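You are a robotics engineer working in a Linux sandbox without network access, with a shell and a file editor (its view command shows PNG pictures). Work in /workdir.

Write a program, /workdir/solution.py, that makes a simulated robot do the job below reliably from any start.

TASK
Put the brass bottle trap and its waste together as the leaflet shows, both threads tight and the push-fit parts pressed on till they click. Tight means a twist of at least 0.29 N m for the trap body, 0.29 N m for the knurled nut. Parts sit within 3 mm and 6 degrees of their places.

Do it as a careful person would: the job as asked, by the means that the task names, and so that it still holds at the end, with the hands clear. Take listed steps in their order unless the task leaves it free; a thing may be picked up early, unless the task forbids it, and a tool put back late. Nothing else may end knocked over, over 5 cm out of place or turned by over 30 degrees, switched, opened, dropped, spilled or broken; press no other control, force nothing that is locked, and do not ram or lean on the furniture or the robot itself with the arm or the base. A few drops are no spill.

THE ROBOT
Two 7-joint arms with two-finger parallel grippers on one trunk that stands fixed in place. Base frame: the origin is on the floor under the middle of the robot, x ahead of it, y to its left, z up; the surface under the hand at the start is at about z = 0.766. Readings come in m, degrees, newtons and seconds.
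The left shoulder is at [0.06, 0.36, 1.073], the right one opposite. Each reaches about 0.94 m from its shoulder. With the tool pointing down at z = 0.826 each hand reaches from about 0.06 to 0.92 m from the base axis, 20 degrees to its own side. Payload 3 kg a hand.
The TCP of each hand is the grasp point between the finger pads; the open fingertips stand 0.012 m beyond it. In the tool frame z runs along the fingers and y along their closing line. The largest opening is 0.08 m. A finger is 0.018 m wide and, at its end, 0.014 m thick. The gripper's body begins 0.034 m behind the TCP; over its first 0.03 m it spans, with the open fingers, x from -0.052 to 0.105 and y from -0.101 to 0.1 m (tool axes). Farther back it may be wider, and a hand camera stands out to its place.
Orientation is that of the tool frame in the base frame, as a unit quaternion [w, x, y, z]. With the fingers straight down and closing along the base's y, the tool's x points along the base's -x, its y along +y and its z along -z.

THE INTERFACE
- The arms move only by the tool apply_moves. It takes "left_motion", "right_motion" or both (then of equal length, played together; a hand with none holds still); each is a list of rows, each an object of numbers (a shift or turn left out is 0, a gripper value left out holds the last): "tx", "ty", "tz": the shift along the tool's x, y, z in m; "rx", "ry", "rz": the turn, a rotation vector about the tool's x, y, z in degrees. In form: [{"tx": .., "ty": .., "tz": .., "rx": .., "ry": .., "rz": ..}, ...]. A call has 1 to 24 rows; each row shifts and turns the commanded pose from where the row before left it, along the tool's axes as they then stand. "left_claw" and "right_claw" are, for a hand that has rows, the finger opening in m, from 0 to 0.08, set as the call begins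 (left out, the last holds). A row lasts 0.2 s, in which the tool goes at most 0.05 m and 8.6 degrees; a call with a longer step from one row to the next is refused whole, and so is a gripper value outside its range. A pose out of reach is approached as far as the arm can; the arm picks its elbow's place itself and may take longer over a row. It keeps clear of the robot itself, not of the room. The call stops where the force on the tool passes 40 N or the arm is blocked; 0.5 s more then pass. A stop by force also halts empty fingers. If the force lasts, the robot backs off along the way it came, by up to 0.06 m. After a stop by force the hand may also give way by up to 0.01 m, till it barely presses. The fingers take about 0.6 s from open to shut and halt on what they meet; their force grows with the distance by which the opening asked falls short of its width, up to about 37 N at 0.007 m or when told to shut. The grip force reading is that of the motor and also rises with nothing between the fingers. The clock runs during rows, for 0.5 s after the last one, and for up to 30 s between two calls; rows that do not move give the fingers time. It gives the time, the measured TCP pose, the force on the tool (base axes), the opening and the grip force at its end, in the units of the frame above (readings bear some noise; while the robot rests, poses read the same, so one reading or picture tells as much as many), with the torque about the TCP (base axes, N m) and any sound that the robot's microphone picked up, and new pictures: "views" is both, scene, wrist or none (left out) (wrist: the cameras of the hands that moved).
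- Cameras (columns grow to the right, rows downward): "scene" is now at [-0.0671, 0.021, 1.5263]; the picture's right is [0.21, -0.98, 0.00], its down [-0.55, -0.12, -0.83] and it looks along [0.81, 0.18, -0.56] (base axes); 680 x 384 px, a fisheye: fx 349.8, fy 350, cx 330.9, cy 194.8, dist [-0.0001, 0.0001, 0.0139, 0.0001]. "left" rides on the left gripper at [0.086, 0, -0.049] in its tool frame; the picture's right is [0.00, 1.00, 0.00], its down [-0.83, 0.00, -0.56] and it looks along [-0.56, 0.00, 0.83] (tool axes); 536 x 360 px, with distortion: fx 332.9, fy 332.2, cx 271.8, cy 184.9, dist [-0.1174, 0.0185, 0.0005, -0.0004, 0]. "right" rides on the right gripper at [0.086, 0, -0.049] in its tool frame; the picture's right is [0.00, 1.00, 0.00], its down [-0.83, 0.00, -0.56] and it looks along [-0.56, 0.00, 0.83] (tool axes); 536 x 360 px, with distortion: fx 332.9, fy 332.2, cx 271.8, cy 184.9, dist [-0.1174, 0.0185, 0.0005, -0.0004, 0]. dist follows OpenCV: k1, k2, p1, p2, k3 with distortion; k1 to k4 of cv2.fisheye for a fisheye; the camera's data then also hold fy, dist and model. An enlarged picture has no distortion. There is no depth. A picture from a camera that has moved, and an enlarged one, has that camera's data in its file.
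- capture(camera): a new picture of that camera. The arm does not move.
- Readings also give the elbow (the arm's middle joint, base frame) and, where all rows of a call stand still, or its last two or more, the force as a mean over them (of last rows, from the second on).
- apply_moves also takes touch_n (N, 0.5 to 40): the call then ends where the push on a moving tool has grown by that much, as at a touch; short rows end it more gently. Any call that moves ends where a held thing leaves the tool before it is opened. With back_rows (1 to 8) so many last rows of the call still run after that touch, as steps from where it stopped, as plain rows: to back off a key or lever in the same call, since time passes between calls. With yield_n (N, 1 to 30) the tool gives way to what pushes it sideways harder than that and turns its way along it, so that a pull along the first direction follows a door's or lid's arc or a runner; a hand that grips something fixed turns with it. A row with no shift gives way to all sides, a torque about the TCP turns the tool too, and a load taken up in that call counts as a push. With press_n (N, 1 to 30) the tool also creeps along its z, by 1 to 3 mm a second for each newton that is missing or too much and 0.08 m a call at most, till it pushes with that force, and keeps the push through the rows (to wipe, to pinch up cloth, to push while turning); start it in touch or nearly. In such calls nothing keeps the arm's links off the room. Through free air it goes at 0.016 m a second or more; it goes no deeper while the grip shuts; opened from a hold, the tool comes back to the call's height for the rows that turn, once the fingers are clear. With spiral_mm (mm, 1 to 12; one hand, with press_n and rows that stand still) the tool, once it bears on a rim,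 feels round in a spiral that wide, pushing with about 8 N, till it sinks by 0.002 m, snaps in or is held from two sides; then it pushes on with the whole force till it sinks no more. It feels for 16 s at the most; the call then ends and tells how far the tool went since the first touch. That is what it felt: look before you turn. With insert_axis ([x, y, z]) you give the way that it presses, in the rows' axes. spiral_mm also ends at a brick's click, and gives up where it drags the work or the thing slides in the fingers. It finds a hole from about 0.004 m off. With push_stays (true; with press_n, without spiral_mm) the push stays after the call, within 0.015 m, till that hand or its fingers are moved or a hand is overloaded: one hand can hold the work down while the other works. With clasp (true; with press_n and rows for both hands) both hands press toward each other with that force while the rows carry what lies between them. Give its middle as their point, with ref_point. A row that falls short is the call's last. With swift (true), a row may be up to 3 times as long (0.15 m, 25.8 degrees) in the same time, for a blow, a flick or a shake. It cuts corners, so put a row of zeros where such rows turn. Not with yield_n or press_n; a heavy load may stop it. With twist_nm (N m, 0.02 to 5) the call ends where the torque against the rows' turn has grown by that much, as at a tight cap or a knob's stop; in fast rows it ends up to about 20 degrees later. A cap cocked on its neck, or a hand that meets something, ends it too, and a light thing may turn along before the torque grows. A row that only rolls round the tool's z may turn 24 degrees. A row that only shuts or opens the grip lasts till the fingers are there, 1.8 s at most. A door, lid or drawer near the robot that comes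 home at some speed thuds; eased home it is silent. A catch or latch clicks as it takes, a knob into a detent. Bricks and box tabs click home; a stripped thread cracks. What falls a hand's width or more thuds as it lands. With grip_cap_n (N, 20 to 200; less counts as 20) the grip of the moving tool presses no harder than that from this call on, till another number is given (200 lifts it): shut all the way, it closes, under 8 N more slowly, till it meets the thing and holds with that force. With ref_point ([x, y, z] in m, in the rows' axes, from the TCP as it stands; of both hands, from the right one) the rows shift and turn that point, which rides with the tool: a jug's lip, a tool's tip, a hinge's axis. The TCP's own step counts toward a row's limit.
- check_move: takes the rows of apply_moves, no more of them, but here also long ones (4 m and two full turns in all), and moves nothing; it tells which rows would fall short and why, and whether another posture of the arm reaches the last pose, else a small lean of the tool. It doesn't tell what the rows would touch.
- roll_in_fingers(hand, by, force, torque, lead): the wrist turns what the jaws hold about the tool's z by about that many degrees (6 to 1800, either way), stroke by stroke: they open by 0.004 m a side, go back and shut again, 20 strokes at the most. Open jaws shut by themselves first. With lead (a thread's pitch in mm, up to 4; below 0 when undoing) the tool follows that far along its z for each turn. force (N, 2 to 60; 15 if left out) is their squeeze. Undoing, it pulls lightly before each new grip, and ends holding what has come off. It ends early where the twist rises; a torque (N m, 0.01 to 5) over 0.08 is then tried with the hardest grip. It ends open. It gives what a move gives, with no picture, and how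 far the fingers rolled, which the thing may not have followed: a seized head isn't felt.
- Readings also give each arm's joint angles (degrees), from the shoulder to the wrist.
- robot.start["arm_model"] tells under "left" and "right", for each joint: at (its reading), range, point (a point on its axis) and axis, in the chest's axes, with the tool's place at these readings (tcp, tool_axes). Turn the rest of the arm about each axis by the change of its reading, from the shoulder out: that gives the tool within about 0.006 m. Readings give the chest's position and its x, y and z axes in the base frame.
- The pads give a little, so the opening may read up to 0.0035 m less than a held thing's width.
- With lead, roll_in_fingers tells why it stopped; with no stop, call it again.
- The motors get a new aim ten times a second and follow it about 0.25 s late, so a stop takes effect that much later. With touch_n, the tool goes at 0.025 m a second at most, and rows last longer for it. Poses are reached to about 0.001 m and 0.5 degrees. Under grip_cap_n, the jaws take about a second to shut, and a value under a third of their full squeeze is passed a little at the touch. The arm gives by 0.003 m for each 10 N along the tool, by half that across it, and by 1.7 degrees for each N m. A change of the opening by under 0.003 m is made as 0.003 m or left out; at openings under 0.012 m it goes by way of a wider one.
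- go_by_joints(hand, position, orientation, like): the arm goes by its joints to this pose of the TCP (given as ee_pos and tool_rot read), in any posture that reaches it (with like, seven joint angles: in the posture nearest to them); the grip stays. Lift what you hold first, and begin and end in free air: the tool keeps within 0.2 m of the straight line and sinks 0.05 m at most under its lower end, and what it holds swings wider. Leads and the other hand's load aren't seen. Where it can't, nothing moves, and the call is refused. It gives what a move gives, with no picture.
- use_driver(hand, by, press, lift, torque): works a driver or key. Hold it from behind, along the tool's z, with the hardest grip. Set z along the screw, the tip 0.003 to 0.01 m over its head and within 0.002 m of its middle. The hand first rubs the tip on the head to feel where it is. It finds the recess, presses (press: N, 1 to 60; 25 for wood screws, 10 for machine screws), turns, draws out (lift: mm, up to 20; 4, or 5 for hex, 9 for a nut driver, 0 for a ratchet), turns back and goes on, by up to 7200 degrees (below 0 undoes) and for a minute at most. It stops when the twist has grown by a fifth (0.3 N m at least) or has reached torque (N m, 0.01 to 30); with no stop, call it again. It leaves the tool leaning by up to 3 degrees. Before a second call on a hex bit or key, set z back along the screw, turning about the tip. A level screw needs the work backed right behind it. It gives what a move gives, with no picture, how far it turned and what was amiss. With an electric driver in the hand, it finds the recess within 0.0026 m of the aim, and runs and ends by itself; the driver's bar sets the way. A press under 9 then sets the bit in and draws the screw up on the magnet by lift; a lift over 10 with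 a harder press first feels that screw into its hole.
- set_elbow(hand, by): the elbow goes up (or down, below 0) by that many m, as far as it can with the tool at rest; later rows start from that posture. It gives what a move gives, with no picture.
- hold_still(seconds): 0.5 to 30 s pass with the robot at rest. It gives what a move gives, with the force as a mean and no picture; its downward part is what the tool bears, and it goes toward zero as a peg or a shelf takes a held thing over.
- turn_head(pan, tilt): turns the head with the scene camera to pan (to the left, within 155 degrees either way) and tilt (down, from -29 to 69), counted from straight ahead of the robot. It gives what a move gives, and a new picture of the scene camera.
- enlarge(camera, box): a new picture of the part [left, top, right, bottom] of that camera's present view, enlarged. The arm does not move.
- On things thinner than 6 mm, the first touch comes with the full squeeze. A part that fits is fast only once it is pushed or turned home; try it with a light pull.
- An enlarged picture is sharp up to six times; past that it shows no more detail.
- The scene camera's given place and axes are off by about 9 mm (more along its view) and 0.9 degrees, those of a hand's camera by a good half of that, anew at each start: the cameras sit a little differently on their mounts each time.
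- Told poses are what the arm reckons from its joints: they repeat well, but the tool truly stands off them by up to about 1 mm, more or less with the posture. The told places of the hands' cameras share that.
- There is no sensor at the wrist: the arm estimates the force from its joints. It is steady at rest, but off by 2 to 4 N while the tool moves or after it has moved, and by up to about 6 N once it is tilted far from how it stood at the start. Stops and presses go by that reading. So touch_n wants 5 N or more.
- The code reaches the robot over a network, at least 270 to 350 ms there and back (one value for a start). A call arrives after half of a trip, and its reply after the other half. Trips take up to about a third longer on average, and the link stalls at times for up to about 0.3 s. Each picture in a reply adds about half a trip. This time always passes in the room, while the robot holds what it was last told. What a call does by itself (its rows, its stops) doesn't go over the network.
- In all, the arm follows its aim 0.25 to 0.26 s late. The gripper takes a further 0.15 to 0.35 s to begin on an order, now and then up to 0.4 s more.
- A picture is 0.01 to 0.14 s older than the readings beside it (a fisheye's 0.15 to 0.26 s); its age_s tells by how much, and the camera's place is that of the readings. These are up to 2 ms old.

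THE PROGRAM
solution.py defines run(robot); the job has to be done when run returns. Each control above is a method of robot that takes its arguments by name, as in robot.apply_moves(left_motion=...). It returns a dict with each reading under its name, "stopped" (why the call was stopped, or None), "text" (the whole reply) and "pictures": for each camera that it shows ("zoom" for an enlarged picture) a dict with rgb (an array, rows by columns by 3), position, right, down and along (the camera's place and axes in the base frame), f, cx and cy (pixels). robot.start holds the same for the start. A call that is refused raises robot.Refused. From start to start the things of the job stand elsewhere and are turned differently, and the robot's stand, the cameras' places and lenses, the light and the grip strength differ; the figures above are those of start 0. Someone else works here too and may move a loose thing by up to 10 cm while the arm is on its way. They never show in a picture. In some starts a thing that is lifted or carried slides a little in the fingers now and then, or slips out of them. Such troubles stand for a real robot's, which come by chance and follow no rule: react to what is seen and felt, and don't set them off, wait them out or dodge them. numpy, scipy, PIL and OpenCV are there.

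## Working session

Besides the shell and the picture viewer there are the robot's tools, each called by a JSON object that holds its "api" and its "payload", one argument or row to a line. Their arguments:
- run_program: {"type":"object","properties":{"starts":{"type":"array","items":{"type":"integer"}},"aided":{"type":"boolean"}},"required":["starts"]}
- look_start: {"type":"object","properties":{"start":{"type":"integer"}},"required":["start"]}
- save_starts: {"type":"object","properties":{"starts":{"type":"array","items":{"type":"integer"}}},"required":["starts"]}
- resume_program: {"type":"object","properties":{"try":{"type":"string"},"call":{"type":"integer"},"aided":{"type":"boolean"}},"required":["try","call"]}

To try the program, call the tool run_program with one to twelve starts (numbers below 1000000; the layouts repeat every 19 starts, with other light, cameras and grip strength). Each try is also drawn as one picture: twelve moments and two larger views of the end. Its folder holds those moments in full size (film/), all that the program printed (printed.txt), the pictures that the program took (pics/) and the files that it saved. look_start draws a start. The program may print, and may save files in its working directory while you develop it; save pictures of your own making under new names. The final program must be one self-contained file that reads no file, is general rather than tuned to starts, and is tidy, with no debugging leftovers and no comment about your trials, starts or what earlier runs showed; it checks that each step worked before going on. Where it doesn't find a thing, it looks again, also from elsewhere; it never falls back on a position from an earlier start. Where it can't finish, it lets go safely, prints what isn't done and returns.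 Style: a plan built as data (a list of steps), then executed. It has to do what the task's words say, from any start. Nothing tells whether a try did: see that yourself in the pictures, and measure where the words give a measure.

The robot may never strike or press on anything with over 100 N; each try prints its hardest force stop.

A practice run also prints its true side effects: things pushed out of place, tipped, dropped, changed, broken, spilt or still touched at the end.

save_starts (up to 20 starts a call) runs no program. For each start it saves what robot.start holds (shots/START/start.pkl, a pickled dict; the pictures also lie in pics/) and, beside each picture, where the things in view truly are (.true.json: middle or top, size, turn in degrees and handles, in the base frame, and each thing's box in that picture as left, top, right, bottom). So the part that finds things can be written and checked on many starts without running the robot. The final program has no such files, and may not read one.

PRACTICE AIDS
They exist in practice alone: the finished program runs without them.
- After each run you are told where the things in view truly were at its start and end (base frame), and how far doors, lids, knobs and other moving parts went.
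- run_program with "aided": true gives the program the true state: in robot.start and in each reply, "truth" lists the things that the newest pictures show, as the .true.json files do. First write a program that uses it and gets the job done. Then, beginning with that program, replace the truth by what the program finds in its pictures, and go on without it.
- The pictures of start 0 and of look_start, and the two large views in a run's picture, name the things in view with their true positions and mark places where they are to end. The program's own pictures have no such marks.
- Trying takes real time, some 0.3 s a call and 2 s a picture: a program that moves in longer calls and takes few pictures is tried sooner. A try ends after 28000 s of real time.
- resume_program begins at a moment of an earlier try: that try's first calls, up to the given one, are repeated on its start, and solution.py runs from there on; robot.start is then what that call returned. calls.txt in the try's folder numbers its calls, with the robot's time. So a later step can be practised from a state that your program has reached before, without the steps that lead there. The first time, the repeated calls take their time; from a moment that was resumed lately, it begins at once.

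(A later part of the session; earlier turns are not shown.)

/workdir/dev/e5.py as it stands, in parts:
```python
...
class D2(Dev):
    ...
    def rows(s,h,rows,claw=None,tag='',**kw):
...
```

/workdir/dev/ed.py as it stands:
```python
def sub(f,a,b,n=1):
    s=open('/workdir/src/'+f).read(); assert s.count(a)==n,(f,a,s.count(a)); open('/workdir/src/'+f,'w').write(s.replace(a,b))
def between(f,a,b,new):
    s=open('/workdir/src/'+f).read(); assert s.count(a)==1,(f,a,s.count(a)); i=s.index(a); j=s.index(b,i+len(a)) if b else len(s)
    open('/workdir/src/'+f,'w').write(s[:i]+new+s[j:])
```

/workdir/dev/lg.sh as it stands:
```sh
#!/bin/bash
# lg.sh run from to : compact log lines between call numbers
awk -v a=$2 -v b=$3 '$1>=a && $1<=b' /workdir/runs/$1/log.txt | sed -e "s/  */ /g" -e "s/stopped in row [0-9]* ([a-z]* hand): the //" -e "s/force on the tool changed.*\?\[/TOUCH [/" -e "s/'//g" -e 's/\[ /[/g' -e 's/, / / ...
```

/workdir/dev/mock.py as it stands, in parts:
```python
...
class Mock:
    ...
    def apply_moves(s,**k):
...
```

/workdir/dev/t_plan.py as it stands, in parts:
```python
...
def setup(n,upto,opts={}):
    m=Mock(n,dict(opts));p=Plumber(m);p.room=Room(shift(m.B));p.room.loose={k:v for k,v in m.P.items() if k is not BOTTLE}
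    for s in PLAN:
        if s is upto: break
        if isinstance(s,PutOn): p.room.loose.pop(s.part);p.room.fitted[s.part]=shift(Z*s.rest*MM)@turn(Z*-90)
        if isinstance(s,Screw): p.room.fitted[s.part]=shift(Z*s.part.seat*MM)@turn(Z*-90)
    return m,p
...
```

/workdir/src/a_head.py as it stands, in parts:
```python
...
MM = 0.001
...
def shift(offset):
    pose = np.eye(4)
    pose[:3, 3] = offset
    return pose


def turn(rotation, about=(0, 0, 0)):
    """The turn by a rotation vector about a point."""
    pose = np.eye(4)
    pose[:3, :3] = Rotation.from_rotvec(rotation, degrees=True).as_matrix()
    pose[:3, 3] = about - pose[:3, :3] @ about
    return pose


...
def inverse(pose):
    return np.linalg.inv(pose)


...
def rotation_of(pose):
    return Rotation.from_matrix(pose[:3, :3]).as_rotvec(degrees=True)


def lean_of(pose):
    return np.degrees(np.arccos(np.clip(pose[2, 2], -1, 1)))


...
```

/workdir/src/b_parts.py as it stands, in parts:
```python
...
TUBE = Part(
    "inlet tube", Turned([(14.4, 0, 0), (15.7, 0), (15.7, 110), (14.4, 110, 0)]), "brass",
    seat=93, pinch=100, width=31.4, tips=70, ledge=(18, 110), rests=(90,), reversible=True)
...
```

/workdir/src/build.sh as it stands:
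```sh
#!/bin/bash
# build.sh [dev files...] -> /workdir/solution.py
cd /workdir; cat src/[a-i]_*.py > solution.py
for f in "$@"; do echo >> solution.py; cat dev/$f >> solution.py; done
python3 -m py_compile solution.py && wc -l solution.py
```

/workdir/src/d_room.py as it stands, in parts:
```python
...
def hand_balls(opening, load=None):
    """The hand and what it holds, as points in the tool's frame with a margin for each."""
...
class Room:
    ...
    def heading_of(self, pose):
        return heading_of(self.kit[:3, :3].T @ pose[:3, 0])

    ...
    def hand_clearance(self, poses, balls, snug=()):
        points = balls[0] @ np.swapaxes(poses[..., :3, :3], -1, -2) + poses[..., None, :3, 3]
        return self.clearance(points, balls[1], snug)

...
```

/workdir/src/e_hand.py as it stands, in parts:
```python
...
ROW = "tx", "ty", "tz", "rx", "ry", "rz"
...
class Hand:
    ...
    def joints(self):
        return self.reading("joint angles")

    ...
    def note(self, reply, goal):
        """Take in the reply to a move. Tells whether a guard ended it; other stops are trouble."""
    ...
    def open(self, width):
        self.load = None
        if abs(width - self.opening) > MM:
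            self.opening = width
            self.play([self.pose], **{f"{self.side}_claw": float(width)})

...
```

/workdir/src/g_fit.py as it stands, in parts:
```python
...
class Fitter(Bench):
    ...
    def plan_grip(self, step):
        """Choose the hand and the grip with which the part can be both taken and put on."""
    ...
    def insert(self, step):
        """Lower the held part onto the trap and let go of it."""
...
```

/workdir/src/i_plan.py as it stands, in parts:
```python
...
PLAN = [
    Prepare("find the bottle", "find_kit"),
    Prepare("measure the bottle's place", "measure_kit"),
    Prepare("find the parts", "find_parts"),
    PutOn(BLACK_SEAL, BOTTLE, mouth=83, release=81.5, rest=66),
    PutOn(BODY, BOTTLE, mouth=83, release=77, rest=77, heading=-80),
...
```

```bash
cd /workdir; cat dev/t_plan2.py; sed -n 1,200p dev/mock.py
```

```text
exec(open('/workdir/dev/t_plan.py').read().split("if __name__=='__main__':\n  step")[0])
for n in map(int,args):
  print('start',n)
  for step in PLAN:
    m,p=setup(n,step);t0=time.time()
    try:
      if isinstance(step,PutOn):
        tk,grip=p.plan_grip(step);T=tk.path[2]
        pl=p.choose(p.placings(step,inverse(grip)),opening_for(step.part,10),p.room.fitted,[p.hand]);U=pl.path[2]
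        print('  %-13s %-5s cost %.2f yaw %4.0f lean %2.0f'%(step.part.name,p.hand.side,tk.cost,heading_of(T[:3,1])-90,180-lean_of(T)),tk.joints.round(),'| place %.2f yaw %4.0f lean %2.0f'%(pl.cost,heading_of(U[:3,1])-90,180-lean_of(U)),pl.joints.round(),'%.0fs'%(time.time()-t0),flush=True)
      elif isinstance(step,Screw):
        p.turned[step.part]=0
        def stop(o):
            T=o.path[1];print('  screw %-5s cost %.2f yaw %4.0f lean %2.0f span %.0f'%(p.hand.side,o.cost,heading_of(T[:3,1])-90,180-lean_of(T),6*-rotation_of(o.path[2] @ inverse(o.path[1]))[2]),o.joints.round());raise Trouble('')
        p.travel=stop;p.take_up_strokes(step)
    except Trouble as e:
      if str(e): print('  ',step.words,e)
"""crude local stand-in for the simulator: python3 mock.py START [move=PART] [slip=PART]"""
import sys,pickle,time,json
src=open('/workdir/solution.py').read()
exec(compile(src,'/workdir/solution.py','exec'),globals())
np.set_printoptions(precision=3,suppress=True,linewidth=200)
BB={(0,2):(.583,.125),(1,4,10):(.583,.075),(3,):(.583,-.025),(5,11):(.683,.025),(6,12):(.683,.125),(7,13,16):(.583,.025),(8,14,17):(.633,.075),(9,15,18):(.683,.075)}
HOME={BLACK_SEAL:(-.055,.135),WASHER:(.022,.145),BODY:(.1,.1645),TUBE:(.175,.11),CATCHER:(.035,-.115),NUT:(.037,-.19),WASTE:(-.05,-.125),WHITE_SEAL:(-.05,-.215),FLANGE:(-.05,-.305),DOME:(.037,-.28)}
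COL={'brass':(200,150,50),'blue':(40,80,170),'white':(235,235,235),'dark':(45,45,45)}
class Mock:
    class Refused(Exception): pass
    def __init__(s,n,opts):
        s.start=st=pickle.load(open(f'/workdir/shots/{n}/start.pkl','rb'));s.B=np.r_[[v for k,v in BB.items() if n%19 in k][0],.775];s.opts=opts
        s.P={p:shift(s.B+[*xy,p.pedestal*MM])@turn(Z*-90) for p,xy in HOME.items()};s.P[BOTTLE]=shift(s.B)
        if n%19==1: s.P[CATCHER]=shift([.432,.1,.766])@CATCHER.resting(108,float(opts.get('h',178)))
        if n%19==2: s.P[TUBE]=shift([.428,.088,.766])@TUBE.resting(90,float(opts.get('h',0)))
        if 'dome31' in opts: s.P[DOME]=shift(s.B+[.035,-.27,0])@DOME.resting(31,float(opts['dome31']))
        s.H={h:Hand(s,h,[]) for h in('left','right')};s.pose={h:s.H[h].measured for h in s.H};s.q={h:s.H[h].joints for h in s.H};s.w={h:.08 for h in s.H};s.held={h:None for h in s.H}
        s.head=camera_pose(st['pictures']['scene']);s.t=0;s.n=0;s.on=set();s.turned={BODY:0,NUT:0};s.M=0;s.rng=np.random.default_rng(n)
        s.err={c:shift(s.rng.normal(0,.003,3))@turn(s.rng.normal(0,.3,3)) for c in('left','right','scene')}
        s.room=Room(shift(s.B));s.worst=1
    def reply(s,stop=None,text=''):
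        r=dict(stopped=stop,text=text,clock=s.t,pictures={});s.n+=1
        for h in s.H:
            r.update({h+'_ee_pos':s.pose[h][:3,3].round(4).tolist(),h+'_tool_rot':np.roll(Rotation.from_matrix(s.pose[h][:3,:3]).as_quat(),1).tolist(),h+'_gripper_width':s.w[h],h+'_joint angles':s.q[h].tolist(),h+'_moment':[0,0,s.M],h+'_wrist_force':[0,0,0],h+'_grip_force':0})
        return r
    def pic(s,T,**k): return dict(position=T[:3,3],right=T[:3,0],down=T[:3,1],along=T[:3,2],**k)
    def turn_head(s,pan,tilt):
        s.head=shift([-.077,0,1.503])@turn(Z*pan)@turn(Y*tilt)@np.array([[0,0,1,0],[-1,0,0,0],[0,-1,0,0],[0,0,0,1.]]);r=s.reply();r['pictures']['scene']=s.pic(s.head);s.t+=2;return r
    def enlarge(s,camera,box):
        L=s.start['pictures'][camera];T=s.head if camera=='scene' else s.pose[camera]@s.H[camera].mount
        c=np.array([(u,v) for u in(box[0],box[2]) for v in(box[1],box[3])],float);d=np.array([[box[0]-L['cx'],box[1]-L['cy']],[box[2]-L['cx'],box[3]-L['cy']]])/L['f']
        if camera=='scene': d=np.tan(d)
        W=L['rgb'].shape[1];f=W/(d[1]-d[0]).max();size=((d[1]-d[0])*f).astype(int);cc=-d[0]*f;C=inverse(T@s.err[camera]);im=np.full((size[1]*2,size[0]*2,3),170,np.uint8)
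        def px(P): l=apply(C,P);return (2*(cc+f*l[...,:2]/np.maximum(l[...,2:],.01))+.5)*8,l
        def top(b,col): cv2.fillConvexPoly(im,px(s.B+np.array([[b.low[0],b.low[1],b.high[2]],[b.low[0],b.high[1],b.high[2]],b.high,[b.high[0],b.low[1],b.high[2]]]))[0].clip(-1e6,1e6).astype(np.int32),col,shift=3)
        top(BOARD,(190,150,105));top(STAND,(70,70,72));Q=[]
        for p,T_ in s.P.items():
            for sh,pose in p.solids(T_):
                if sh is STAND: continue
                sec=[a+(b-a)*i/k for a,b in zip(sh.section,np.roll(sh.section,-1,0)) for k in[int(np.linalg.norm(b-a)/.004)+1] for i in range(k)];sec=np.array(sec+sec[:1]);an=np.linspace(0,2*np.pi,41)
                G=apply(pose,np.stack([sec[:,:1]*np.cos(an),sec[:,:1]*np.sin(an),sec[:,1:]+0*an],-1));q=np.stack([G[:-1,:-1],G[:-1,1:],G[1:,1:],G[1:,:-1]],2).reshape(-1,4,3)
                nn=unit(np.cross(q[:,2]-q[:,0],q[:,3]-q[:,1])+1e-15);u,l=px(q);ok=(l[...,2].min(1)>.02)&((nn*(T[:3,3]-q[:,0])).sum(1)>0)
                Q+=[(-np.linalg.norm(l[i].mean(0)),u[i],np.array(COL[p.colour])*(.72+.28*nn[i]@unit(np.array([-.3,.2,1])))*(.5+.5*(nn[i,2]>.5))**.6) for i in np.nonzero(ok)[0]]
        for _,u,col in sorted(Q,key=lambda a:a[0]): cv2.fillConvexPoly(im,u.clip(-1e6,1e6).astype(np.int32),col.tolist(),shift=3)
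        im=cv2.resize(im,tuple(size),interpolation=cv2.INTER_AREA);im=(im*[1,.97,.9]+s.rng.normal(0,1,im.shape)).clip(0,255).astype(np.uint8)
        s.t+=.5;s.n+=1;return dict(pictures={'zoom':s.pic(T,rgb=im,f=f,cx=cc[0],cy=cc[1])})
    def check(s,h,what):
        s.room.loose={p:T for p,T in s.P.items() if not(s.held[h] and p is s.held[h][0]) and p is not BOTTLE}
        g=s.room.hand_clearance(s.pose[h][None],hand_balls(s.w[h]),list(s.P))[0];a=s.room.clearance(s.H[h].arm.balls(s.q[h][None]),Arm.RADII)[0]
        if min(g+.0035,a+.005)<0 or s.H[h].arm.play(s.q[h])<4: print('  !! %s hand %.1f arm %.1f play %.0f'%(what,g*1e3,a*1e3,s.H[h].arm.play(s.q[h])),s.pose[h][:3,3]-s.B)
    def go_by_joints(s,hand,position,orientation,like):
        h=hand;T=shift(position);T[:3,:3]=Rotation.from_quat(np.roll(orientation,-1)).as_matrix();s.pose[h]=T;q,ok=s.H[h].arm.solve(T[None],np.array([like]),10);assert ok[0];s.q[h]=q[0];s.t+=3.2;s.carry(h);s.check(h,'gj');return s.reply(s.slip(h))
    def carry(s,h):
        if s.held[h]: s.P[s.held[h][0]]=s.pose[h]@s.held[h][1]
    def slip(s,h):
        if s.held[h] and s.opts.get('slip')==s.held[h][0].name and s.pose[h][2,3]>.9:
            p=s.held[h][0];del s.opts['slip'];s.held[h]=None;s.w[h]=0;s.P[p]=shift(s.B+[-.16,-.1,-.009])@p.resting((p.rests+(0,))[0],float(s.opts.get('h',40)));return 'the held thing left the tool'
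        if s.held[h] and s.opts.get('slide')==s.held[h][0].name and s.pose[h][2,3]>.9:
            del s.opts['slide'];s.held[h]=(s.held[h][0],shift([.002,0,.003])@turn(Y*9)@s.held[h][1]);s.carry(h)
    def apply_moves(s,**k):
        h='left' if 'left_motion' in k else 'right';rows=k[h+'_motion'];assert 0<len(rows)<25;text='';stop=None;s.t+=.9
        if h+'_claw' in k:
            w=k[h+'_claw'];s.t+=.6;s.M=0
            if s.held[h] and w>0:
                p=s.held[h][0];s.held[h]=None;T=s.P[p];off=np.linalg.norm((T[:3,3]-s.B)[:2])
                if off<.01 and p not in s.on:
                    print('  mock: released',p.name,'off %.2f lean %.1f z %.1f'%(off*1e3,lean_of(T),(T[2,3]-.775)*1e3));s.on.add(p);text='heard: snap'
                    rest=[t.rest for t in PLAN if isinstance(t,PutOn) and t.part is p][0];s.P[p]=shift(s.B+Z*rest*MM)@turn(Z*heading_of(T[:3,0]))
                    if s.opts.get('cock')==p.name: s.P[p]=shift(Z*.009)@s.P[p]@turn(Y*-12);s.cocked=(p,rest)
            s.w[h]=w
            if w==0:
                if apply(inverse(s.P[TUBE]),s.pose[h][:3,3])[2]<.03 and lean_of(s.P[TUBE])>45: s.P[TUBE]=s.P[TUBE]@turn(X*180,TUBE.shape.centre)
                for p,T in s.P.items():
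                    l=apply(inverse(T),s.pose[h][:3,3]);r=np.hypot(*l[:2])
                    if p.width and abs(r-p.wall*MM)<.009 and -.002<l[2]-p.pinch*MM<.013 and not(p in s.on and p not in s.turned):
                        s.w[h]=p.width*MM-.0007;rel=inverse(s.pose[h])@T;dy=apply(rel,Z*p.pinch*MM)[1]-p.wall*MM
                        s.held[h]=(p,shift(-Y*dy*(p not in s.on))@rel)
                        if p not in s.on: print('  mock: gripped',p.name,h,'dy %.2f'%(dy*1e3),'tool lean %.0f'%(180-lean_of(s.pose[h])),'q',s.q[h].round())
        for r in rows:
            v=np.array([r[a] for a in ROW]);roll=abs(v[3:5]).max()<.01
            if np.linalg.norm(v[:3])>.05 or np.linalg.norm(v[3:])>(24 if roll else 8.6): raise s.Refused('row too long %s'%v)
            T=s.pose[h]@shift(v[:3])@turn(v[3:]);s.t+=.2;tip=apply(T,Z*.012)-s.B
            if 'touch_n' in k:
                lack=0
                if len(s.on)==0 and np.hypot(*tip[:2])<.03: lack=.083-tip[2]
                if s.held[h] and np.hypot(*((T@s.held[h][1])[:2,3]-s.B[:2]))<.01:
                    st=[t for t in PLAN if isinstance(t,PutOn) and t.part is s.held[h][0]][0];lack=(st.release if st.part.wall else st.rest)*MM+.775-(T@s.held[h][1])[2,3]
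                if not s.held[h] and s.w[h]<.05 and k['touch_n']>11:
                    if hasattr(s,'cocked'): s.P[s.cocked[0]]=shift(s.B+Z*s.cocked[1]*MM)
                    lack=max([p.highest(s.P[p]) for p in s.on if p is not TUBE],default=0)-.775-tip[2]
                if lack>0 and T[2,3]<s.pose[h][2,3]: T=shift(Z*lack)@T;stop="as was asked; row's line"
            if s.held[h] and s.held[h][0] in s.on and s.held[h][0] in s.turned:
                p=s.held[h][0];d=-rotation_of(T@inverse(s.pose[h]))[2];s.turned[p]+=d;s.M=max(0,.18+.035*(s.turned[p]-1080))
                s.P[p]=shift(-Z*d*.002/360)@s.P[p]@turn(-Z*d)
                if s.M>k.get('twist_nm',9): stop='the torque grew by the amount asked'
                s.pose[h]=T
            else: s.pose[h]=T;s.carry(h)
            q,ok=s.H[h].arm.solve(T[None],s.q[h][None],5);s.q[h]=q[0]
            if not ok[0]: print('  !! out of reach',T[:3,3])
            if s.t>9: s.check(h,'row')
            m=s.opts.get('move')
            for p in s.P:
                if p.name==m and np.linalg.norm(p.middle(s.P[p])-T[:3,3])<.07: s.P[p]=shift([-.035,.03,0]-Z*p.pedestal*MM)@s.P[p];del s.opts['move'];print('  mock: moved')
            stop=stop or s.slip(h)
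            if stop: break
        return s.reply(stop,text)
if __name__=='__main__':
    m=Mock(int(sys.argv[1]),dict(a.replace('_',' ').split('=') for a in sys.argv[2:]));t0=time.time()
    _a=attempt
    def attempt(p,step):
        r=_a(p,step);print('%-50s'%step.words,r,'sim %.0f calls %d cpu %.0f'%(m.t,m.n,time.time()-t0),'kit',(p.room.kit[:3,3]-m.B)*1e3 if p.room else '',flush=True);return r
    run(m);print(m.turned)if 0 else print('turned',list(m.turned.values()),'body heading',heading_of(m.P[BODY][:3,0]))
```

```bash
cd /workdir; tail -32 runs/017_start1/log.txt | cut -c1-230; grep -n SURVEY runs/017_start*/log.txt | cut -c1-150; cat runs/017_start1/printed.txt
```

```text
 236   503     apply l 3  [582.8  76.3 913.1] y-137.2 l0.2 F [0.0, -1.9, -1.2] M [0.04, 0.19, -0.04] w40.7 q [ -1  23  30 117 -16  45 -98]  
 237   504     apply l 1 {'_claw': 0.0508} [582.8  76.3 913.1] y-137.2 l0.2 F [0.6, -0.5, -0.9] M [-0.05, 0.15, 0.03] w50.5 q [ -1  23  30 117 -16  45 -98]  
 238   506     apply l 3  [582.8  76.3 913.1] y-137.2 l0.2 F [0.6, -0.4, -1.0] M [-0.05, 0.13, 0.05] w50.5 q [ -1  23  30 117 -16  45 -98]  
 238   506 TWIST -0.09 turned 1238.5
 239   507     apply l 1 {'grip_cap_n': 200, '_claw': 0.0} [582.8  76.3 913.1] y-137.2 l0.2 F [0.5, -0.3, -0.9] M [-0.1, 0.14, 0.03] w40.7 q [ -1  23  30 117 -16  45 -98]  
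 240   510     apply l 9 {'twist_nm': 0.45} [581.5  75.4 912.6] y-156.1 l0.0 F [-0.7, -1.2, 0.0] M [-0.02, 0.02, -0.11] w40.3 q [  -4   23   34  117  -18   45 -115] stopped in row 9 (left hand): the torque grew by the amount asked
 241   512     apply l 3  [581.6  75.4 912.6] y-156.1 l0.0 F [-1.0, -1.2, -0.4] M [-0.03, 0.03, -0.08] w40.3 q [  -4   23   34  117  -18   45 -115]  
 242   513     apply l 1 {'_claw': 0.0508} [581.6  75.5 912.6] y-156.1 l0.1 F [-0.6, -0.5, -0.3] M [-0.11, 0.02, 0.01] w51.1 q [  -4   23   34  117  -18   45 -115]  
 243   515     apply l 3  [581.6  75.4 912.6] y-156.1 l0.0 F [-0.8, -0.6, -0.3] M [-0.09, 0.0, 0.0] w51.1 q [  -4   23   34  117  -18   45 -115]  
 243   515 TWIST -0.08 turned 1257.4
 244   517     apply l 9  [581.1  77.4 912.2] y21.4 l0.3 F [-0.4, -1.6, -0.8] M [-0.03, 0.01, 0.08] w51.1 q [ 22  19   6 118  -3  43  52]  
 245   519     apply l 1 {'grip_cap_n': 200, '_claw': 0.0} [581.7  75.5 912.3] y21.1 l0.3 F [0.5, -4.2, -1.0] M [0.19, 0.15, 0.13] w40.5 q [ 23  20   6 118  -3  43  52]  
 246   523     apply l 24 {'twist_nm': 0.45} [581.7  75.5 912.4] y-1.0 l0.2 F [-0.6, -1.2, -2.4] M [-0.04, 0.01, 0.15] w40.5 q [ 20  20   9 117  -5  43  31] stopped in row 10 (left hand): the torque grew by the amount asked; th 
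 247   524     apply l 3  [581.7  75.5 912.4] y-0.9 l0.2 F [-0.8, -1.1, -2.6] M [0.16, -0.1, 0.16] w40.5 q [ 20  20   9 117  -5  43  31]  
 248   526     apply l 1 {'_claw': 0.0508} [581.7  75.5 912.4] y-0.8 l0.2 F [-0.2, -1.0, -2.7] M [0.0, -0.03, 0.14] w50.3 q [ 20  20   9 117  -5  43  31]  
 249   527     apply l 3  [581.7  75.5 912.4] y-0.8 l0.2 F [-0.2, -0.9, -2.8] M [-0.01, -0.02, 0.14] w50.3 q [ 20  20   9 117  -5  43  31]  
 249   527 TWIST 0.02 turned 1279.1
 250   529     apply l 1 {'grip_cap_n': 200, '_claw': 0.0} [581.7  75.5 912.4] y-0.8 l0.2 F [-0.3, -0.8, -2.6] M [0.02, -0.04, 0.08] w40.5 q [ 20  20   9 117  -5  43  31]  
 251   536     apply l 24 {'twist_nm': 0.45} [581.7  77.  912.6] y-59.6 l0.1 F [-1.0, -0.5, -1.1] M [-0.06, -0.17, 0.31] w40.7 q [ 11  20  18 117  -9  44 -25]  
 252   543     apply l 24 {'twist_nm': 0.45} [582.6  76.  913.2] y-118.8 l0.1 F [5.7, -1.4, -0.9] M [-0.03, -0.02, 0.38] w40.7 q [  2  22  27 117 -14  44 -81]  
 253   548     apply l 16 {'twist_nm': 0.45} [581.2  75.  912.9] y-158.2 l0.1 F [3.3, -5.6, 0.5] M [-0.05, 0.14, 0.37] w40.3 q [  -4   23   33  117  -18   45 -118]  
 254   549     apply l 3  [581.2  75.1 912.9] y-158.4 l0.1 F [2.6, -5.6, 0.7] M [-0.04, 0.07, 0.39] w40.3 q [  -4   23   34  117  -18   45 -118]  
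 255   551     apply l 1 {'_claw': 0.0508} [581.2  75.  912.9] y-158.4 l0.1 F [-0.3, -1.3, 0.6] M [-0.09, 0.08, -0.09] w50.3 q [  -4   23   34  117  -18   45 -118]  
 256   552     apply l 3  [581.2  75.  912.9] y-158.4 l0.1 F [-0.2, -1.2, 0.6] M [-0.09, 0.09, -0.08] w50.3 q [  -4   23   34  117  -18   45 -118]  
 256   552 TWIST 0.47 turned 1436.2
 257   554     apply l 3  [580.9  76.8 962.6] y-158.9 l0.2 F [-0.3, -0.8, -1.2] M [-0.09, 0.02, -0.06] w50.3 q [  -6   18   36  116  -14   50 -121]  
 258   554 LOCATE bottle 0.56 kit [581.91  76.31 774.9 ] moved [ 0.59 -0.22] fine [0.25 0.35] TRUE [0.582, 0.076, 0.816] yaw -91.0 tilt 0 z [0.775, 0.858]
 258   554 INSPECT trap body 0.62 0.62 0.62 0.61 mid [580.04  75.08 877.79] lean 0.0 head -86.7 foot 844.8 height 69.9 TRUE [0.583, 0.06, 0.879] yaw -89.0 tilt 0 z [0.846, 0.912]
 258   554 ===== 6 put the inlet tube on the trap body cpu 231
 258   554 ===== 15 take the hands clear cpu 257
 259   588     go_by l 0  [ 329.8  430.  1079.6] y0.0 l0.0 F [0.1, -0.4, -1.9] M [0.06, 0.1, -0.01] w50.3 q [ -3 -53 -10 161  -8  72  -7]  
 259   588 END
runs/017_start0/log.txt:27:  33    81 SURVEY black seal mid [528.67 261.58 785.4 ] lean 0.0 head 0.0 foot 782.9
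runs/017_start0/log.txt:28:  33    81 SURVEY trap body mid [685.78 293.25 807.9 ] lean 0.0 head -89.3 foot 774.9
runs/017_start0/log.txt:29:  33    81 SURVEY inlet tube mid [760.13 238.97 829.9 ] lean 0.0 head 0.0 foot 774.9
runs/017_start0/log.txt:30:  33    81 SURVEY blue washer mid [605.47 272.3  786.4 ] lean 0.0 head 0.0 foot 782.9
runs/017_start0/log.txt:31:  33    81 SURVEY knurled nut mid [625.44 -65.36 784.4 ] lean 0.0 head 0.0 foot 774.9
runs/017_start0/log.txt:32:  33    81 SURVEY waste body mid [536.63  -1.25 799.9 ] lean 0.0 head 0.0 foot 774.9
runs/017_start0/log.txt:33:  33    81 SURVEY white seal mid [537.54 -91.68 785.9 ] lean 0.0 head 0.0 foot 782.9
runs/017_start0/log.txt:34:  33    81 SURVEY flange mid [ 539.3  -182.64  783.9 ] lean 0.0 head 0.0 foot 774.9
runs/017_start0/log.txt:35:  33    81 SURVEY hair catcher mid [622.09  10.22 792.9 ] lean 0.0 head 0.0 foot 774.9
runs/017_start0/log.txt:36:  33    81 SURVEY dome mid [ 626.66 -156.25  783.4 ] lean 0.0 head 0.0 foot 774.9
runs/017_start0/log.txt:138: 121   312 SURVEY black seal None
runs/017_start0/log.txt:139: 121   312 SURVEY hair catcher mid [612.99  11.76 792.9 ] lean 0.0 head 0.0 foot 774.9
runs/017_start0/log.txt:141: 123   337 SURVEY black seal None
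runs/017_start0/log.txt:143: 125   343 SURVEY black seal None
runs/017_start0/log.txt:145: 127   348 SURVEY black seal None
runs/017_start0/log.txt:147: 129   353 SURVEY black seal None
runs/017_start0/log.txt:150: 132   362 SURVEY black seal mid [595.01 270.74 785.4 ] lean 0.0 head 0.0 foot 782.9
runs/017_start1/log.txt:27:  33    81 SURVEY black seal mid [530.95 211.87 785.4 ] lean 0.0 head 0.0 foot 782.9
runs/017_start1/log.txt:28:  33    81 SURVEY trap body mid [690.03 240.19 807.9 ] lean 0.0 head -93.0 foot 774.9
runs/017_start1/log.txt:29:  33    81 SURVEY inlet tube mid [763.7  183.97 829.9 ] lean 0.0 head 0.0 foot 774.9
runs/017_start1/log.txt:30:  33    81 SURVEY blue washer mid [608.92 221.38 786.4 ] lean 0.0 head 0.0 foot 782.9
runs/017_start1/log.txt:31:  33    81 SURVEY knurled nut mid [ 617.56 -114.17  784.4 ] lean 0.0 head 0.0 foot 774.9
runs/017_start1/log.txt:32:  33    81 SURVEY waste body mid [529.73 -48.37 799.9 ] lean 0.0 head 0.0 foot 774.9
runs/017_start1/log.txt:33:  33    81 SURVEY white seal mid [ 528.66 -137.78  785.9 ] lean 0.0 head 0.0 foot 782.9
runs/017_start1/log.txt:34:  33    81 SURVEY flange mid [ 526.82 -227.39  783.9 ] lean 0.0 head 0.0 foot 774.9
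runs/017_start1/log.txt:35:  33    81 SURVEY hair catcher mid [431.43 102.59 777.06] lean 108.0 head -3.7 foot 782.6
runs/017_start1/log.txt:36:  33    81 SURVEY dome mid [ 616.02 -204.28  783.4 ] lean 0.0 head 0.0 foot 774.9
runs/017_start2/log.txt:27:  33    77 SURVEY black seal mid [533.77 260.31 784.5 ] lean 0.0 head 0.0 foot 782.0
runs/017_start2/log.txt:28:  33    77 SURVEY trap body mid [689.6 289.5 807. ] lean 0.0 head -77.6 foot 774.0
runs/017_start2/log.txt:29:  33    77 SURVEY inlet tube mid [431.99  89.93 780.7 ] lean 90.0 head 0.6 foot 780.7
runs/017_start2/log.txt:30:  33    77 SURVEY blue washer mid [610.53 269.99 785.5 ] lean 0.0 head 0.0 foot 782.0
runs/017_start2/log.txt:31:  33    77 SURVEY knurled nut mid [620.2  -60.96 783.5 ] lean 0.0 head 0.0 foot 774.0
runs/017_start2/log.txt:32:  33    77 SURVEY waste body mid [533.07   2.59 799.  ] lean 0.0 head 0.0 foot 774.0
runs/017_start2/log.txt:33:  33    77 SURVEY white seal mid [532.99 -85.34 785.  ] lean 0.0 head 0.0 foot 782.0
runs/017_start2/log.txt:34:  33    77 SURVEY flange mid [ 531.79 -173.42  783.  ] lean 0.0 head 0.0 foot 774.0
runs/017_start2/log.txt:35:  33    77 SURVEY hair catcher mid [618.78  12.41 792.  ] lean 0.0 head 0.0 foot 774.0
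runs/017_start2/log.txt:36:  33    77 SURVEY dome mid [ 619.17 -149.89  782.5 ] lean 0.0 head 0.0 foot 774.0
runs/017_start9/log.txt:27:  33    83 SURVEY black seal mid [632.14 204.68 785.7 ] lean 0.0 head 0.0 foot 783.2
runs/017_start9/log.txt:28:  33    83 SURVEY trap body mid [779.09 233.29 808.2 ] lean 0.0 head -79.7 foot 775.2
runs/017_start9/log.txt:29:  33    83 SURVEY inlet tube mid [846.07 179.62 830.2 ] lean 0.0 head 0.0 foot 775.2
runs/017_start9/log.txt:30:  33    83 SURVEY blue washer mid [704.48 213.79 786.7 ] lean 0.0 head 0.0 foot 783.2
runs/017_start9/log.txt:31:  33    83 SURVEY knurled nut mid [ 722.97 -110.26  784.7 ] lean 0.0 head 0.0 foot 775.2
runs/017_start9/log.txt:32:  33    83 SURVEY waste body mid [638.93 -47.18 800.2 ] lean 0.0 head 0.0 foot 775.2
runs/017_start9/log.txt:33:  33    83 SURVEY white seal mid [ 640.56 -135.36  786.2 ] lean 0.0 head 0.0 foot 783.2
runs/017_start9/log.txt:34:  33    83 SURVEY flange mid [ 642.62 -223.49  784.2 ] lean 0.0 head 0.0 foot 775.2
runs/017_start9/log.txt:35:  33    83 SURVEY hair catcher mid [719.64 -37.66 793.2 ] lean 0.0 head 0.0 foot 775.2
runs/017_start9/log.txt:36:  33    83 SURVEY dome mid [ 725.19 -198.11  783.7 ] lean 0.0 head 0.0 foot 775.2
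Trying to screw the trap body tight: the left hand was stopped: stopped in row 1 (left hand): the force on the tool passed its limit at 40 N (the readings are from after the stop); the commanded pose is now the measured one
Trying to put the inlet tube on the trap body: there is no way to grip it
Trying to put the inlet tube on the trap body: there is no way to grip it
Trying to put the inlet tube on the trap body: there is no way to grip it
Trying to put the inlet tube on the trap body: there is no way to grip it
Trying to put the inlet tube on the trap body: there is no way to grip it
Not done: put the inlet tube on the trap body; put the blue washer on the inlet tube; put the knurled nut on the inlet tube; screw the knurled nut tight; put the waste body on the inlet tube till it clicks; put the white seal on the waste body; put the flange on the waste body till it clicks; put the hair catcher on the flange; put the dome on the hair catcher till it clicks
```

```bash
cd /workdir; dev/lg.sh 017_start1 60 117 215; cat dev/t_plan.py | head -30
```

```text
 60 171 go_by l 0 [689.5 240.1 921.4] y-23.1 l0.3 F [0.1 -0.4 -1.1] M [-0.06 0.0 0.02] w46.0 q [34 28 -26 106 16 49 -22] 
 61 172 apply l 1 {_claw: 0.0548} [689.4 240.5 921.5] y-23.0 l0.2 F [-0.2 -0.6 -1.0] M [0.02 -0.11 -0.02] w54.9 q [34 28 -26 106 16 50 -22] 
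 62 172 EXAMINE trap body 0.62 0.56 0.58 0.52 0.54 0.54 0.49 0.53 0.49 0.56 0.58 0.52 0.63 mid [682.59 240.1 807.9 ] lean 0.0 head -90.9 foot 774.9 TRUE [0.683 0.224 0.808] yaw -90.0 tilt 0 z [0.775 0.841]
 63 180 apply l 2 [682.4 239.8 867.4] y-21.1 l0.3 F [-0.8 -0.3 0.6] M [-0.04 -0.09 0.13] w54.9 q [33 32 -24 108 18 43 -22] 
 64 180 EXAMINE trap body 0.62 0.62 0.58 0.56 0.54 0.50 0.52 0.46 0.46 0.62 0.58 0.56 0.64 mid [682.55 240.31 807.9 ] lean 0.0 head -91.3 foot 774.9 TRUE [0.683 0.224 0.808] yaw -90.0 tilt 0 z [0.775 0.841]
 65 187 apply l 1 [682.4 239.9 867.4] y-21.1 l0.2 F [-0.7 -0.1 0.3] M [-0.05 0.0 0.18] w54.9 q [33 32 -24 108 18 43 -22] 
 66 190 apply l 7 {touch_n: 7} [682.5 240.3 841.3] y-21.1 l0.2 F [-0.7 0.6 0.1] M [-0.29 0.05 0.08] w54.9 q [32 35 -22 108 20 41 -23] 
 67 191 apply l 1 {grip_cap_n: 200 _claw: 0.0} [682.2 239.8 841.4] y-21.2 l0.0 F [-1.1 0.1 -0.2] M [-0.16 0.03 0.07] w40.3 q [32 35 -22 108 20 41 -23] 
 68 193 apply l 3 [682.1 240.2 871.3] y-21.2 l0.1 F [-2.2 -1.2 -4.5] M [0.07 -0.26 -0.08] w40.3 q [33 32 -23 108 18 44 -22] 
 69 195 apply l 2 [682.7 240.6 931. ] y-21.2 l0.2 F [-1.2 -0.5 -5.8] M [-0.07 -0.12 0.12] w40.3 q [34 26 -25 107 14 50 -19] 
 70 197 go_by l 0 [581. 75.5 959.7] y-9.5 l0.1 F [-0.6 -0.6 -4.4] M [0.03 0.07 0.08] w40.3 q [20 15 9 116 -3 49 21] 
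 71 197 LOCATE bottle 0.59 kit [582.94 75.16 774.9 ] moved [1.11 -0.75] fine [0.03 0.07] TRUE [0.583 0.075 0.816] yaw -90.0 tilt 0 z [0.775 0.858]
 71 197 LINEUP trap body 0.63 0.46 0.61 in-hand change [0.13 1.11 -0. ] foot [-0.17 0.79 0. ] [-0.56 0.52 0. ] mid [581.13 76.68 926.2 ] lean 0.7 head -79.5 foot 893.2 TRUE [0.585 0.06 0.926] yaw -78.0 tilt 0 z [0.8
 72 201 apply l 3 [582.5 74.1 926.6] y-9.4 l0.9 F [0.5 -1.0 -3.6] M [-0.01 0.04 0.08] w40.3 q [21 18 8 117 -5 45 23] 
 73 203 apply l 7 {touch_n: 8} [582.2 74.7 918.5] y-9.3 l0.6 F [-1.6 2.2 -2.7] M [-0.02 0.08 0.07] w40.3 q [21 19 8 117 -5 44 23] force on the tool changed by as much 
 74 204 apply l 2 {touch_n: 8} [582.3 74.7 918.5] y-9.3 l0.6 F [-3.5 3.5 3.1] M [-0.04 0.13 0.07] w40.3 q [21 19 8 117 -5 44 23] 
 75 206 apply l 1 {_claw: 0.0498} [582.3 74.7 918.6] y-9.3 l0.6 F [-0.2 -0.5 0.1] M [0.02 0.1 0.11] w50.2 q [21 19 8 117 -5 44 23] 
 76 208 apply l 3 [582. 73.3 974.7] y-9.3 l0.6 F [-0.5 -0.9 -2.3] M [0.07 -0.07 0.05] w50.2 q [20 14 9 115 -4 51 22] 
 77 208 LOCATE bottle 0.57 kit [583.23 74.97 774.9 ] moved [0.29 -0.19] fine [0.35 -0.34] TRUE [0.583 0.075 0.816] yaw -90.0 tilt 0 z [0.775 0.858]
 77 208 INSPECT trap body 0.63 0.64 0.64 0.63 mid [583.35 75.14 883.41] lean 0.0 head -78.9 foot 850.4 height 75.5 TRUE [0.586 0.06 0.885] yaw -78.0 tilt 0 z [0.852 0.918]
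 77 208 ===== 5 screw the trap body tight cpu 212
 78 219 go_by l 0 [583.2 75.2 968.4] y20.7 l0.0 F [-1.2 0.4 -1.6] M [-0.03 -0.14 0.02] w50.2 q [23 15 6 115 -2 50 50] 
 79 220 apply l 1 {_claw: 0.0508} [583.2 74.8 968.5] y20.6 l0.0 F [-0.9 0.4 -1.6] M [0.0 0.09 0.01] w50.2 q [23 15 6 115 -2 50 50] 
 80 220 LOCATE trap body 0.60 kit [582.26 75.39 774.9 ] moved [-0.97 0.42] fine [-0.09 -0.02] TRUE [0.586 0.06 0.885] yaw -78.0 tilt 0 z [0.852 0.918]
 81 224 apply l 11 {touch_n: 8} [581.5 75.3 919.1] y20.6 l0.0 F [0.2 -0.4 -0.7] M [0.06 0.02 0.05] w50.2 q [23 19 5 117 -2 44 51] 
 82 226 apply l 1 {grip_cap_n: 200 _claw: 0.0} [582. 74.2 919. ] y20.5 l0.1 F [1.6 -2.9 -1.3] M [0.09 0.15 0.13] w40.9 q [24 19 5 117 -3 44 51] 
 83 230 apply l 15 {twist_nm: 0.5} [583.8 75.3 918. ] y-159.6 l0.2 F [3.6 -3.4 0.2] M [-0.06 -0.24 0.04] w40.7 q [-2 22 32 116 -17 45 -120] 
 84 232 apply l 1 {_claw: 0.0508} [583.8 75.2 918. ] y-159.9 l0.2 F [-2.8 -0.3 0.0] M [-0.1 -0.24 0.08] w50.7 q [-2 23 32 116 -17 45 -120] 
 85 234 apply l 9 [582.2 75.9 917.7] y21.1 l0.2 F [-0.4 0.6 -1.0] M [-0.16 -0.15 -0.04] w50.7 q [24 19 5 117 -2 44 51] 
 86 236 apply l 1 {grip_cap_n: 200 _claw: 0.0} [582.6 74.9 917.7] y20.6 l0.1 F [3.7 -2.1 -0.8] M [-0.11 0.14 0.07] w40.9 q [24 19 5 117 -2 44 51] 
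 87 240 apply l 15 {twist_nm: 0.5} [582.9 75. 916.6] y-159.4 l0.1 F [2.2 -3.6 0.3] M [0.01 0.05 -0.06] w40.9 q [-2 23 32 116 -17 45 -120] 
 88 242 apply l 1 {_claw: 0.0508} [582.9 75. 916.6] y-159.4 l0.1 F [-1.5 -0.5 -0.7] M [-0.04 0.0 -0.01] w50.7 q [-2 23 32 116 -17 45 -120] 
 89 244 apply l 9 [581.6 75.7 916.3] y21.1 l0.1 F [-0.7 -0.8 -2.0] M [-0.07 0.1 0.1] w50.7 q [24 19 5 117 -2 44 51] 
 90 246 apply l 1 {grip_cap_n: 200 _claw: 0.0} [582. 74.6 916.3] y20.6 l0.2 F [0.0 -3.2 -1.8] M [-0.03 -0.05 -0.02] w40.9 q [24 19 5 117 -3 44 51] 
 91 250 apply l 15 {twist_nm: 0.5} [583.3 75.3 915.3] y-159.6 l0.2 F [2.7 -1.4 1.1] M [0.1 0.01 -0.06] w40.9 q [-2 23 32 116 -17 45 -120] 
 92 252 apply l 1 {_claw: 0.0508} [582.2 75.3 914.1] y-159.4 l0.2 F [-0.1 -0.7 -1.1] M [0.0 0.18 0.16] w50.7 q [-2 23 32 117 -17 45 -120] 
 93 254 apply l 9 [582. 75.6 915.3] y21.3 l0.2 F [-2.2 0.4 -1.6] M [-0.08 -0.19 -0.05] w50.7 q [24 19 5 117 -2 44 52] 
 94 256 apply l 1 {grip_cap_n: 200 _claw: 0.0} [582.1 74.9 914.8] y20.7 l0.2 F [-1.3 -1.8 -1.8] M [-0.08 -0.1 0.12] w40.9 q [24 20 5 117 -2 44 51] 
 95 260 apply l 15 {twist_nm: 0.5} [582.9 75.2 913.8] y-159.6 l0.1 F [2.5 -3.4 1.9] M [0.07 0.07 0.08] w40.9 q [-2 23 32 117 -17 45 -120] 
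 96 262 apply l 1 {_claw: 0.0508} [582.9 75.2 913.7] y-159.9 l0.2 F [-1.6 -0.5 0.2] M [-0.01 0.0 0.04] w50.7 q [-2 23 32 117 -17 45 -120] 
 97 265 apply l 9 [582. 75.5 912.7] y21.1 l0.3 F [0.0 -1.6 -0.8] M [0.15 0.0 0.03] w50.7 q [24 20 5 117 -2 43 51] 
 98 266 apply l 1 {grip_cap_n: 200 _claw: 0.0} [582. 75.1 913.1] y20.6 l0.2 F [0.9 -4.3 -0.8] M [0.03 0.16 0.0] w40.9 q [24 20 5 117 -2 43 51] 
 99 270 apply l 15 {twist_nm: 0.5} [582.7 75.2 912.2] y-159.5 l0.1 F [1.7 -0.3 1.6] M [-0.02 0.01 0.16] w40.9 q [-2 23 32 116 -17 45 -119] 
 100 272 apply l 1 {_claw: 0.0508} [581.5 75.2 911.2] y-159.3 l0.1 F [-1.1 -0.2 -0.5] M [-0.01 0.0 0.01] w50.7 q [-2 23 32 117 -17 45 -119] 
 101 274 apply l 9 [582.1 76.4 911.5] y21.1 l0.3 F [0.1 -0.7 -2.0] M [0.05 0.15 0.04] w50.7 q [24 20 4 118 -2 43 51] 
 102 276 apply l 1 {grip_cap_n: 200 _claw: 0.0} [581.7 75.1 911.5] y20.8 l0.2 F [0.2 -3.0 -1.8] M [0.09 0.08 0.13] w40.5 q [24 20 5 117 -2 43 51] 
 103 280 apply l 13 {twist_nm: 0.5} [582.7 75.5 910.6] y-133.9 l0.1 F [2.0 -0.9 -0.2] M [-0.02 -0.05 0.0] w40.5 q [2 22 28 117 -15 44 -95] 
 104 281 apply l 1 {_claw: 0.0508} [581.5 75.7 910.4] y-133.5 l0.0 F [-1.6 -0.4 0.4] M [0.08 -0.07 0.01] w50.3 q [2 22 28 117 -15 44 -95] 
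 105 282 apply l 1 {grip_cap_n: 200 _claw: 0.0} [582.1 74.9 910.7] y-133.3 l0.1 F [0.7 -3.5 -2.1] M [0.12 -0.1 0.06] w40.3 q [2 22 28 117 -15 44 -95] 
 106 286 apply l 11 {twist_nm: 0.45} [582. 75.1 910.5] y-159.3 l0.1 F [0.5 -2.2 -0.7] M [0.05 0.02 -0.03] w40.3 q [-2 23 32 117 -17 45 -119] 
 107 287 apply l 3 [582. 75.1 910.5] y-159.3 l0.1 F [0.2 -2.4 -0.3] M [0.07 -0.02 -0.02] w40.3 q [-2 23 32 117 -18 45 -119] 
 108 288 apply l 1 {_claw: 0.0508} [581.7 74.8 910.7] y-159.3 l0.0 F [-0.3 0.3 -0.7] M [-0.15 0.05 0.09] w46.4 q [-2 23 32 117 -18 44 -119] force on the tool passed its limit a 
 108 288 let_go_and_weigh TROUBLE the left hand was stopped: force on the tool passed its limit at 40 N (the readings are from after the stop); the commanded pose is now the measured one
 109 295 apply l 1 [581.8 75.5 940. ] y-159.3 l0.0 F [-1.0 0.1 -1.5] M [-0.16 -0.04 0.05] w46.4 q [-4 20 34 116 -15 48 -121] 
 110 300 go_by l 0 [582. 75.2 961.9] y20.7 l0.2 F [-0.2 -0.8 -0.8] M [0.18 0.05 0.11] w46.4 q [22 15 7 116 -3 50 51] 
 111 300 LOCATE trap body 0.59 kit [581.32 76.52 774.9 ] moved [-0.95 1.13] fine [-0.04 0.24] TRUE [0.588 0.061 0.879] yaw -67.0 tilt 0 z [0.846 0.912]
 112 305 apply l 11 {touch_n: 8} [582.2 76.3 912.8] y20.7 l0.3 F [-1.3 0.4 -0.5] M [-0.09 -0.04 0.15] w46.4 q [22 20 7 117 -4 44 52] 
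 113 306 apply l 1 {grip_cap_n: 200 _claw: 0.0} [582. 75.3 913. ] y20.7 l0.3 F [-0.2 -2.5 -0.9] M [-0.04 -0.07 0.06] w40.3 q [22 20 7 117 -4 44 52] 
 114 309 apply l 24 {twist_nm: 0.45} [582. 75.3 912.9] y5.4 l0.3 F [-0.7 0.4 -0.7] M [-0.08 -0.09 0.17] w40.3 q [20 20 9 117 -5 43 37] torque grew by the amount asked; the 
 115 311 apply l 3 [581.9 75.3 912.9] y5.5 l0.3 F [-1.1 0.6 -0.6] M [-0.15 -0.06 0.0] w40.1 q [20 20 9 117 -5 43 37] 
 116 312 apply l 1 {_claw: 0.0508} [581.9 75.3 912.9] y5.5 l0.3 F [-1.0 0.4 -0.8] M [-0.12 -0.11 0.1] w51.1 q [20 20 9 117 -5 43 37] 
 117 313 apply l 3 [581.9 75.3 912.9] y5.5 l0.3 F [-0.8 0.5 -0.9] M [-0.15 -0.08 0.1] w51.1 q [20 20 9 117 -5 43 37] 
 117 313 TWIST -0.10 turned 1095.9
import sys
args=sys.argv[1:]
exec(open('/workdir/dev/mock.py').read().split("if __name__")[0])
def setup(n,upto,opts={}):
    m=Mock(n,dict(opts));p=Plumber(m);p.room=Room(shift(m.B));p.room.loose={k:v for k,v in m.P.items() if k is not BOTTLE}
    for s in PLAN:
        if s is upto: break
        if isinstance(s,PutOn): p.room.loose.pop(s.part);p.room.fitted[s.part]=shift(Z*s.rest*MM)@turn(Z*-90)
        if isinstance(s,Screw): p.room.fitted[s.part]=shift(Z*s.part.seat*MM)@turn(Z*-90)
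    return m,p
if __name__=='__main__':
  step=PLAN[6]
  m,p=setup(0,step);part=TUBE;room=p.room;pose=room.loose[part]
  for tilt in (0,15,30,45,60):
    for yaw in range(-60,61,15):
        g=grip_on(part,pose,.775,yaw+90,tilt)
        if g is None: print(tilt,yaw,None);continue
        tool=pose@g;path=np.array([tool @ shift(-Z * 0.08), tool @ shift(-Z * 0.03), tool, shift(Z * 0.04) @ tool])
        gap=room.hand_clearance(path,hand_balls(.045),(part,))
        arm=p.hands[0].arm;q,ok=arm.follow(np.tile(path,(24,1,1,1)),arm.seeds,35);pl=arm.play(q).min(1)*ok;ag=room.clearance(arm.balls(q),arm.RADII).min(1);i=(np.minimum(pl,ag*1e3)).argmax()
        print(tilt,yaw,(gap*1e3).round(),'play %.0f arm gap %.0f'%(pl[i],ag[i]*1e3),q[i,2].round())
```

```bash
cd /workdir; ls runs/017_start1 | grep -v "^[kv]0" | head -30; sed -n 83,86p runs/017_start1/calls.txt | cut -c1-700; ls runs/017_start1/pics | head -5
```

```text
calls.txt
film
film.png
log.txt
pics
printed.txt
solution.py
step01.pkl
step02.pkl
step03.pkl
step04.pkl
step05.pkl
step06.pkl
step15.pkl
83 229.9 s apply_moves
84 231.8 s apply_moves
85 234.4 s apply_moves
86 236.3 s apply_moves
000_left.json
000_left.png
000_right.json
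000_right.png
000_scene.json
```

```bash
cd /workdir; cat > /tmp/e2.py <<'EOF'
import sys; sys.path.insert(0,'/workdir/dev')
from ed import *
between('e_hand.py','''            batch = poses[first:first + 24]''','''        return False

    def glide''','''            rows, goal = [], self.pose
            for pose in poses[first:first + 24]:
                step = inverse(goal) @ pose
                way, rotation = step[:3, 3].round(4), rotation_of(step).round(1)
                rows.append(dict(zip(ROW, np.r_[way, rotation].tolist())))
                goal = goal @ shift(way) @ turn(rotation)
            if self.note(self.robot.apply_moves(**{f"{self.side}_motion": rows}, **options), goal):
                return True
''')
EOF
python3 /tmp/e2.py; src/build.sh; cat > dev/t_tube.py <<'EOF'
exec(open('/workdir/dev/t_plan.py').read().split("if __name__=='__main__':\n  step")[0])
for n in map(int,args):
  for off in ((0,0),(6,0),(-6,0),(0,6),(0,-6),(-12,-5)):
    step=PLAN[6];m,p=setup(n,step);t0=time.time();p.room.loose[TUBE]=shift([off[0]*MM,off[1]*MM,0])@p.room.loose[TUBE]
    try:
        tk,grip=p.plan_grip(step);T=tk.path[2]
        print(n,off,p.hand.side,'cost %.2f yaw %4.0f lean %2.0f'%(tk.cost,heading_of(T[:3,1])-90,180-lean_of(T)),tk.joints.round(),'gap',(p.room.hand_clearance(np.array(tk.path),hand_balls(.045),(TUBE,))*1e3).round(),'%.0fs'%(time.time()-t0),flush=True)
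    except Trouble as e: print(n,off,e,flush=True)
EOF
cd /tmp/m1; (python3 /workdir/dev/t_tube.py 1 3 > /tmp/a.txt &  python3 /workdir/dev/t_tube.py 9 6 > /tmp/b.txt; wait); cat /tmp/a.txt /tmp/b.txt
```

```text
1582 solution.py
1 (0, 0) left cost 6.05 yaw -200 lean 45 [ -26.   33.   33.  109. -118.    1.  -86.] gap [40. 21.  1. 12.] 10s
1 (6, 0) there is no way to grip it
1 (-6, 0) left cost 4.91 yaw -200 lean 45 [ -26.   32.   34.  110. -120.    1.  -83.] gap [38. 23.  6. 12.] 9s
1 (0, 6) left cost 5.33 yaw -200 lean 45 [ 30.  26. -11. 111. 115.   4.  68.] gap [41. 26.  4. 16.] 9s
1 (0, -6) there is no way to grip it
1 (-12, -5) left cost 4.24 yaw -200 lean 30 [   3.   22.   11.  121.   -3.    7. -185.] gap [20. 11.  2.  6.] 9s
3 (0, 0) right cost 5.59 yaw -200 lean 45 [ 47.  46.  -8.  79. -51.  45. -83.] gap [40. 21.  1. 12.] 11s
3 (6, 0) there is no way to grip it
3 (-6, 0) right cost 4.50 yaw -200 lean 45 [ 47.  45.  -8.  80. -52.  45. -82.] gap [38. 23.  6. 12.] 11s
3 (0, 6) right cost 4.76 yaw -200 lean 45 [ 47.  47.  -8.  77. -51.  45. -83.] gap [41. 26.  4. 16.] 12s
3 (0, -6) left cost 9.19 yaw -200 lean 60 [ -22.   38.   45.  111. -156.   23.  -47.] gap [21. 19.  7.  8.] 8s
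3 (-12, -5) right cost 3.74 yaw -200 lean 30 [  42.   45.   -4.   76.  -32.   48. -101.] gap [20. 11.  2.  6.] 11s
9 (0, 0) left cost 5.56 yaw -200 lean 45 [  -4.   39.   15.  105.  -14.   -7. -181.] gap [40. 21.  1. 12.] 10s
9 (6, 0) left cost 9.56 yaw -200 lean 60 [ 12.  39.   1.  91. 150.  11.  26.] gap [27. 23.  4. 14.] 7s
9 (-6, 0) left cost 4.58 yaw -200 lean 45 [  -4.   38.   15.  107.  -14.   -8. -181.] gap [38. 23.  6. 12.] 9s
9 (0, 6) left cost 4.93 yaw -200 lean 45 [  -5.   39.   16.  106.  -13.   -7. -182.] gap [41. 26.  4. 16.] 9s
9 (0, -6) left cost 9.15 yaw -200 lean 60 [ -33.   55.   49.   91. -153.   10.  -68.] gap [21. 19.  7.  8.] 7s
9 (-12, -5) left cost 3.93 yaw -200 lean 30 [  -4.   37.   18.   97.  -14.   18. -180.] gap [20. 11.  2.  6.] 10s
6 (0, 0) left cost 5.48 yaw -200 lean 45 [ -16.   39.   22.  106.  -28.   -6. -175.] gap [40. 21.  1. 12.] 10s
6 (6, 0) left cost 8.87 yaw -200 lean 60 [  3.  37.   7.  94. 143.  12.  28.] gap [27. 23.  4. 14.] 7s
6 (-6, 0) left cost 4.50 yaw -200 lean 45 [ -16.   39.   21.  107.  -29.   -7. -174.] gap [38. 23.  6. 12.] 9s
6 (0, 6) left cost 4.82 yaw -200 lean 45 [ -17.   40.   23.  106.  -28.   -6. -176.] gap [41. 26.  4. 16.] 9s
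6 (0, -6) left cost 8.58 yaw -200 lean 60 [  5.  36.   6.  95. 145.  13.  26.] gap [21. 19.  7.  8.] 7s
6 (-12, -5) left cost 4.01 yaw -200 lean 30 [ -18.   38.   28.   99.  -24.   19. -178.] gap [20. 11.  2.  6.] 9s
```

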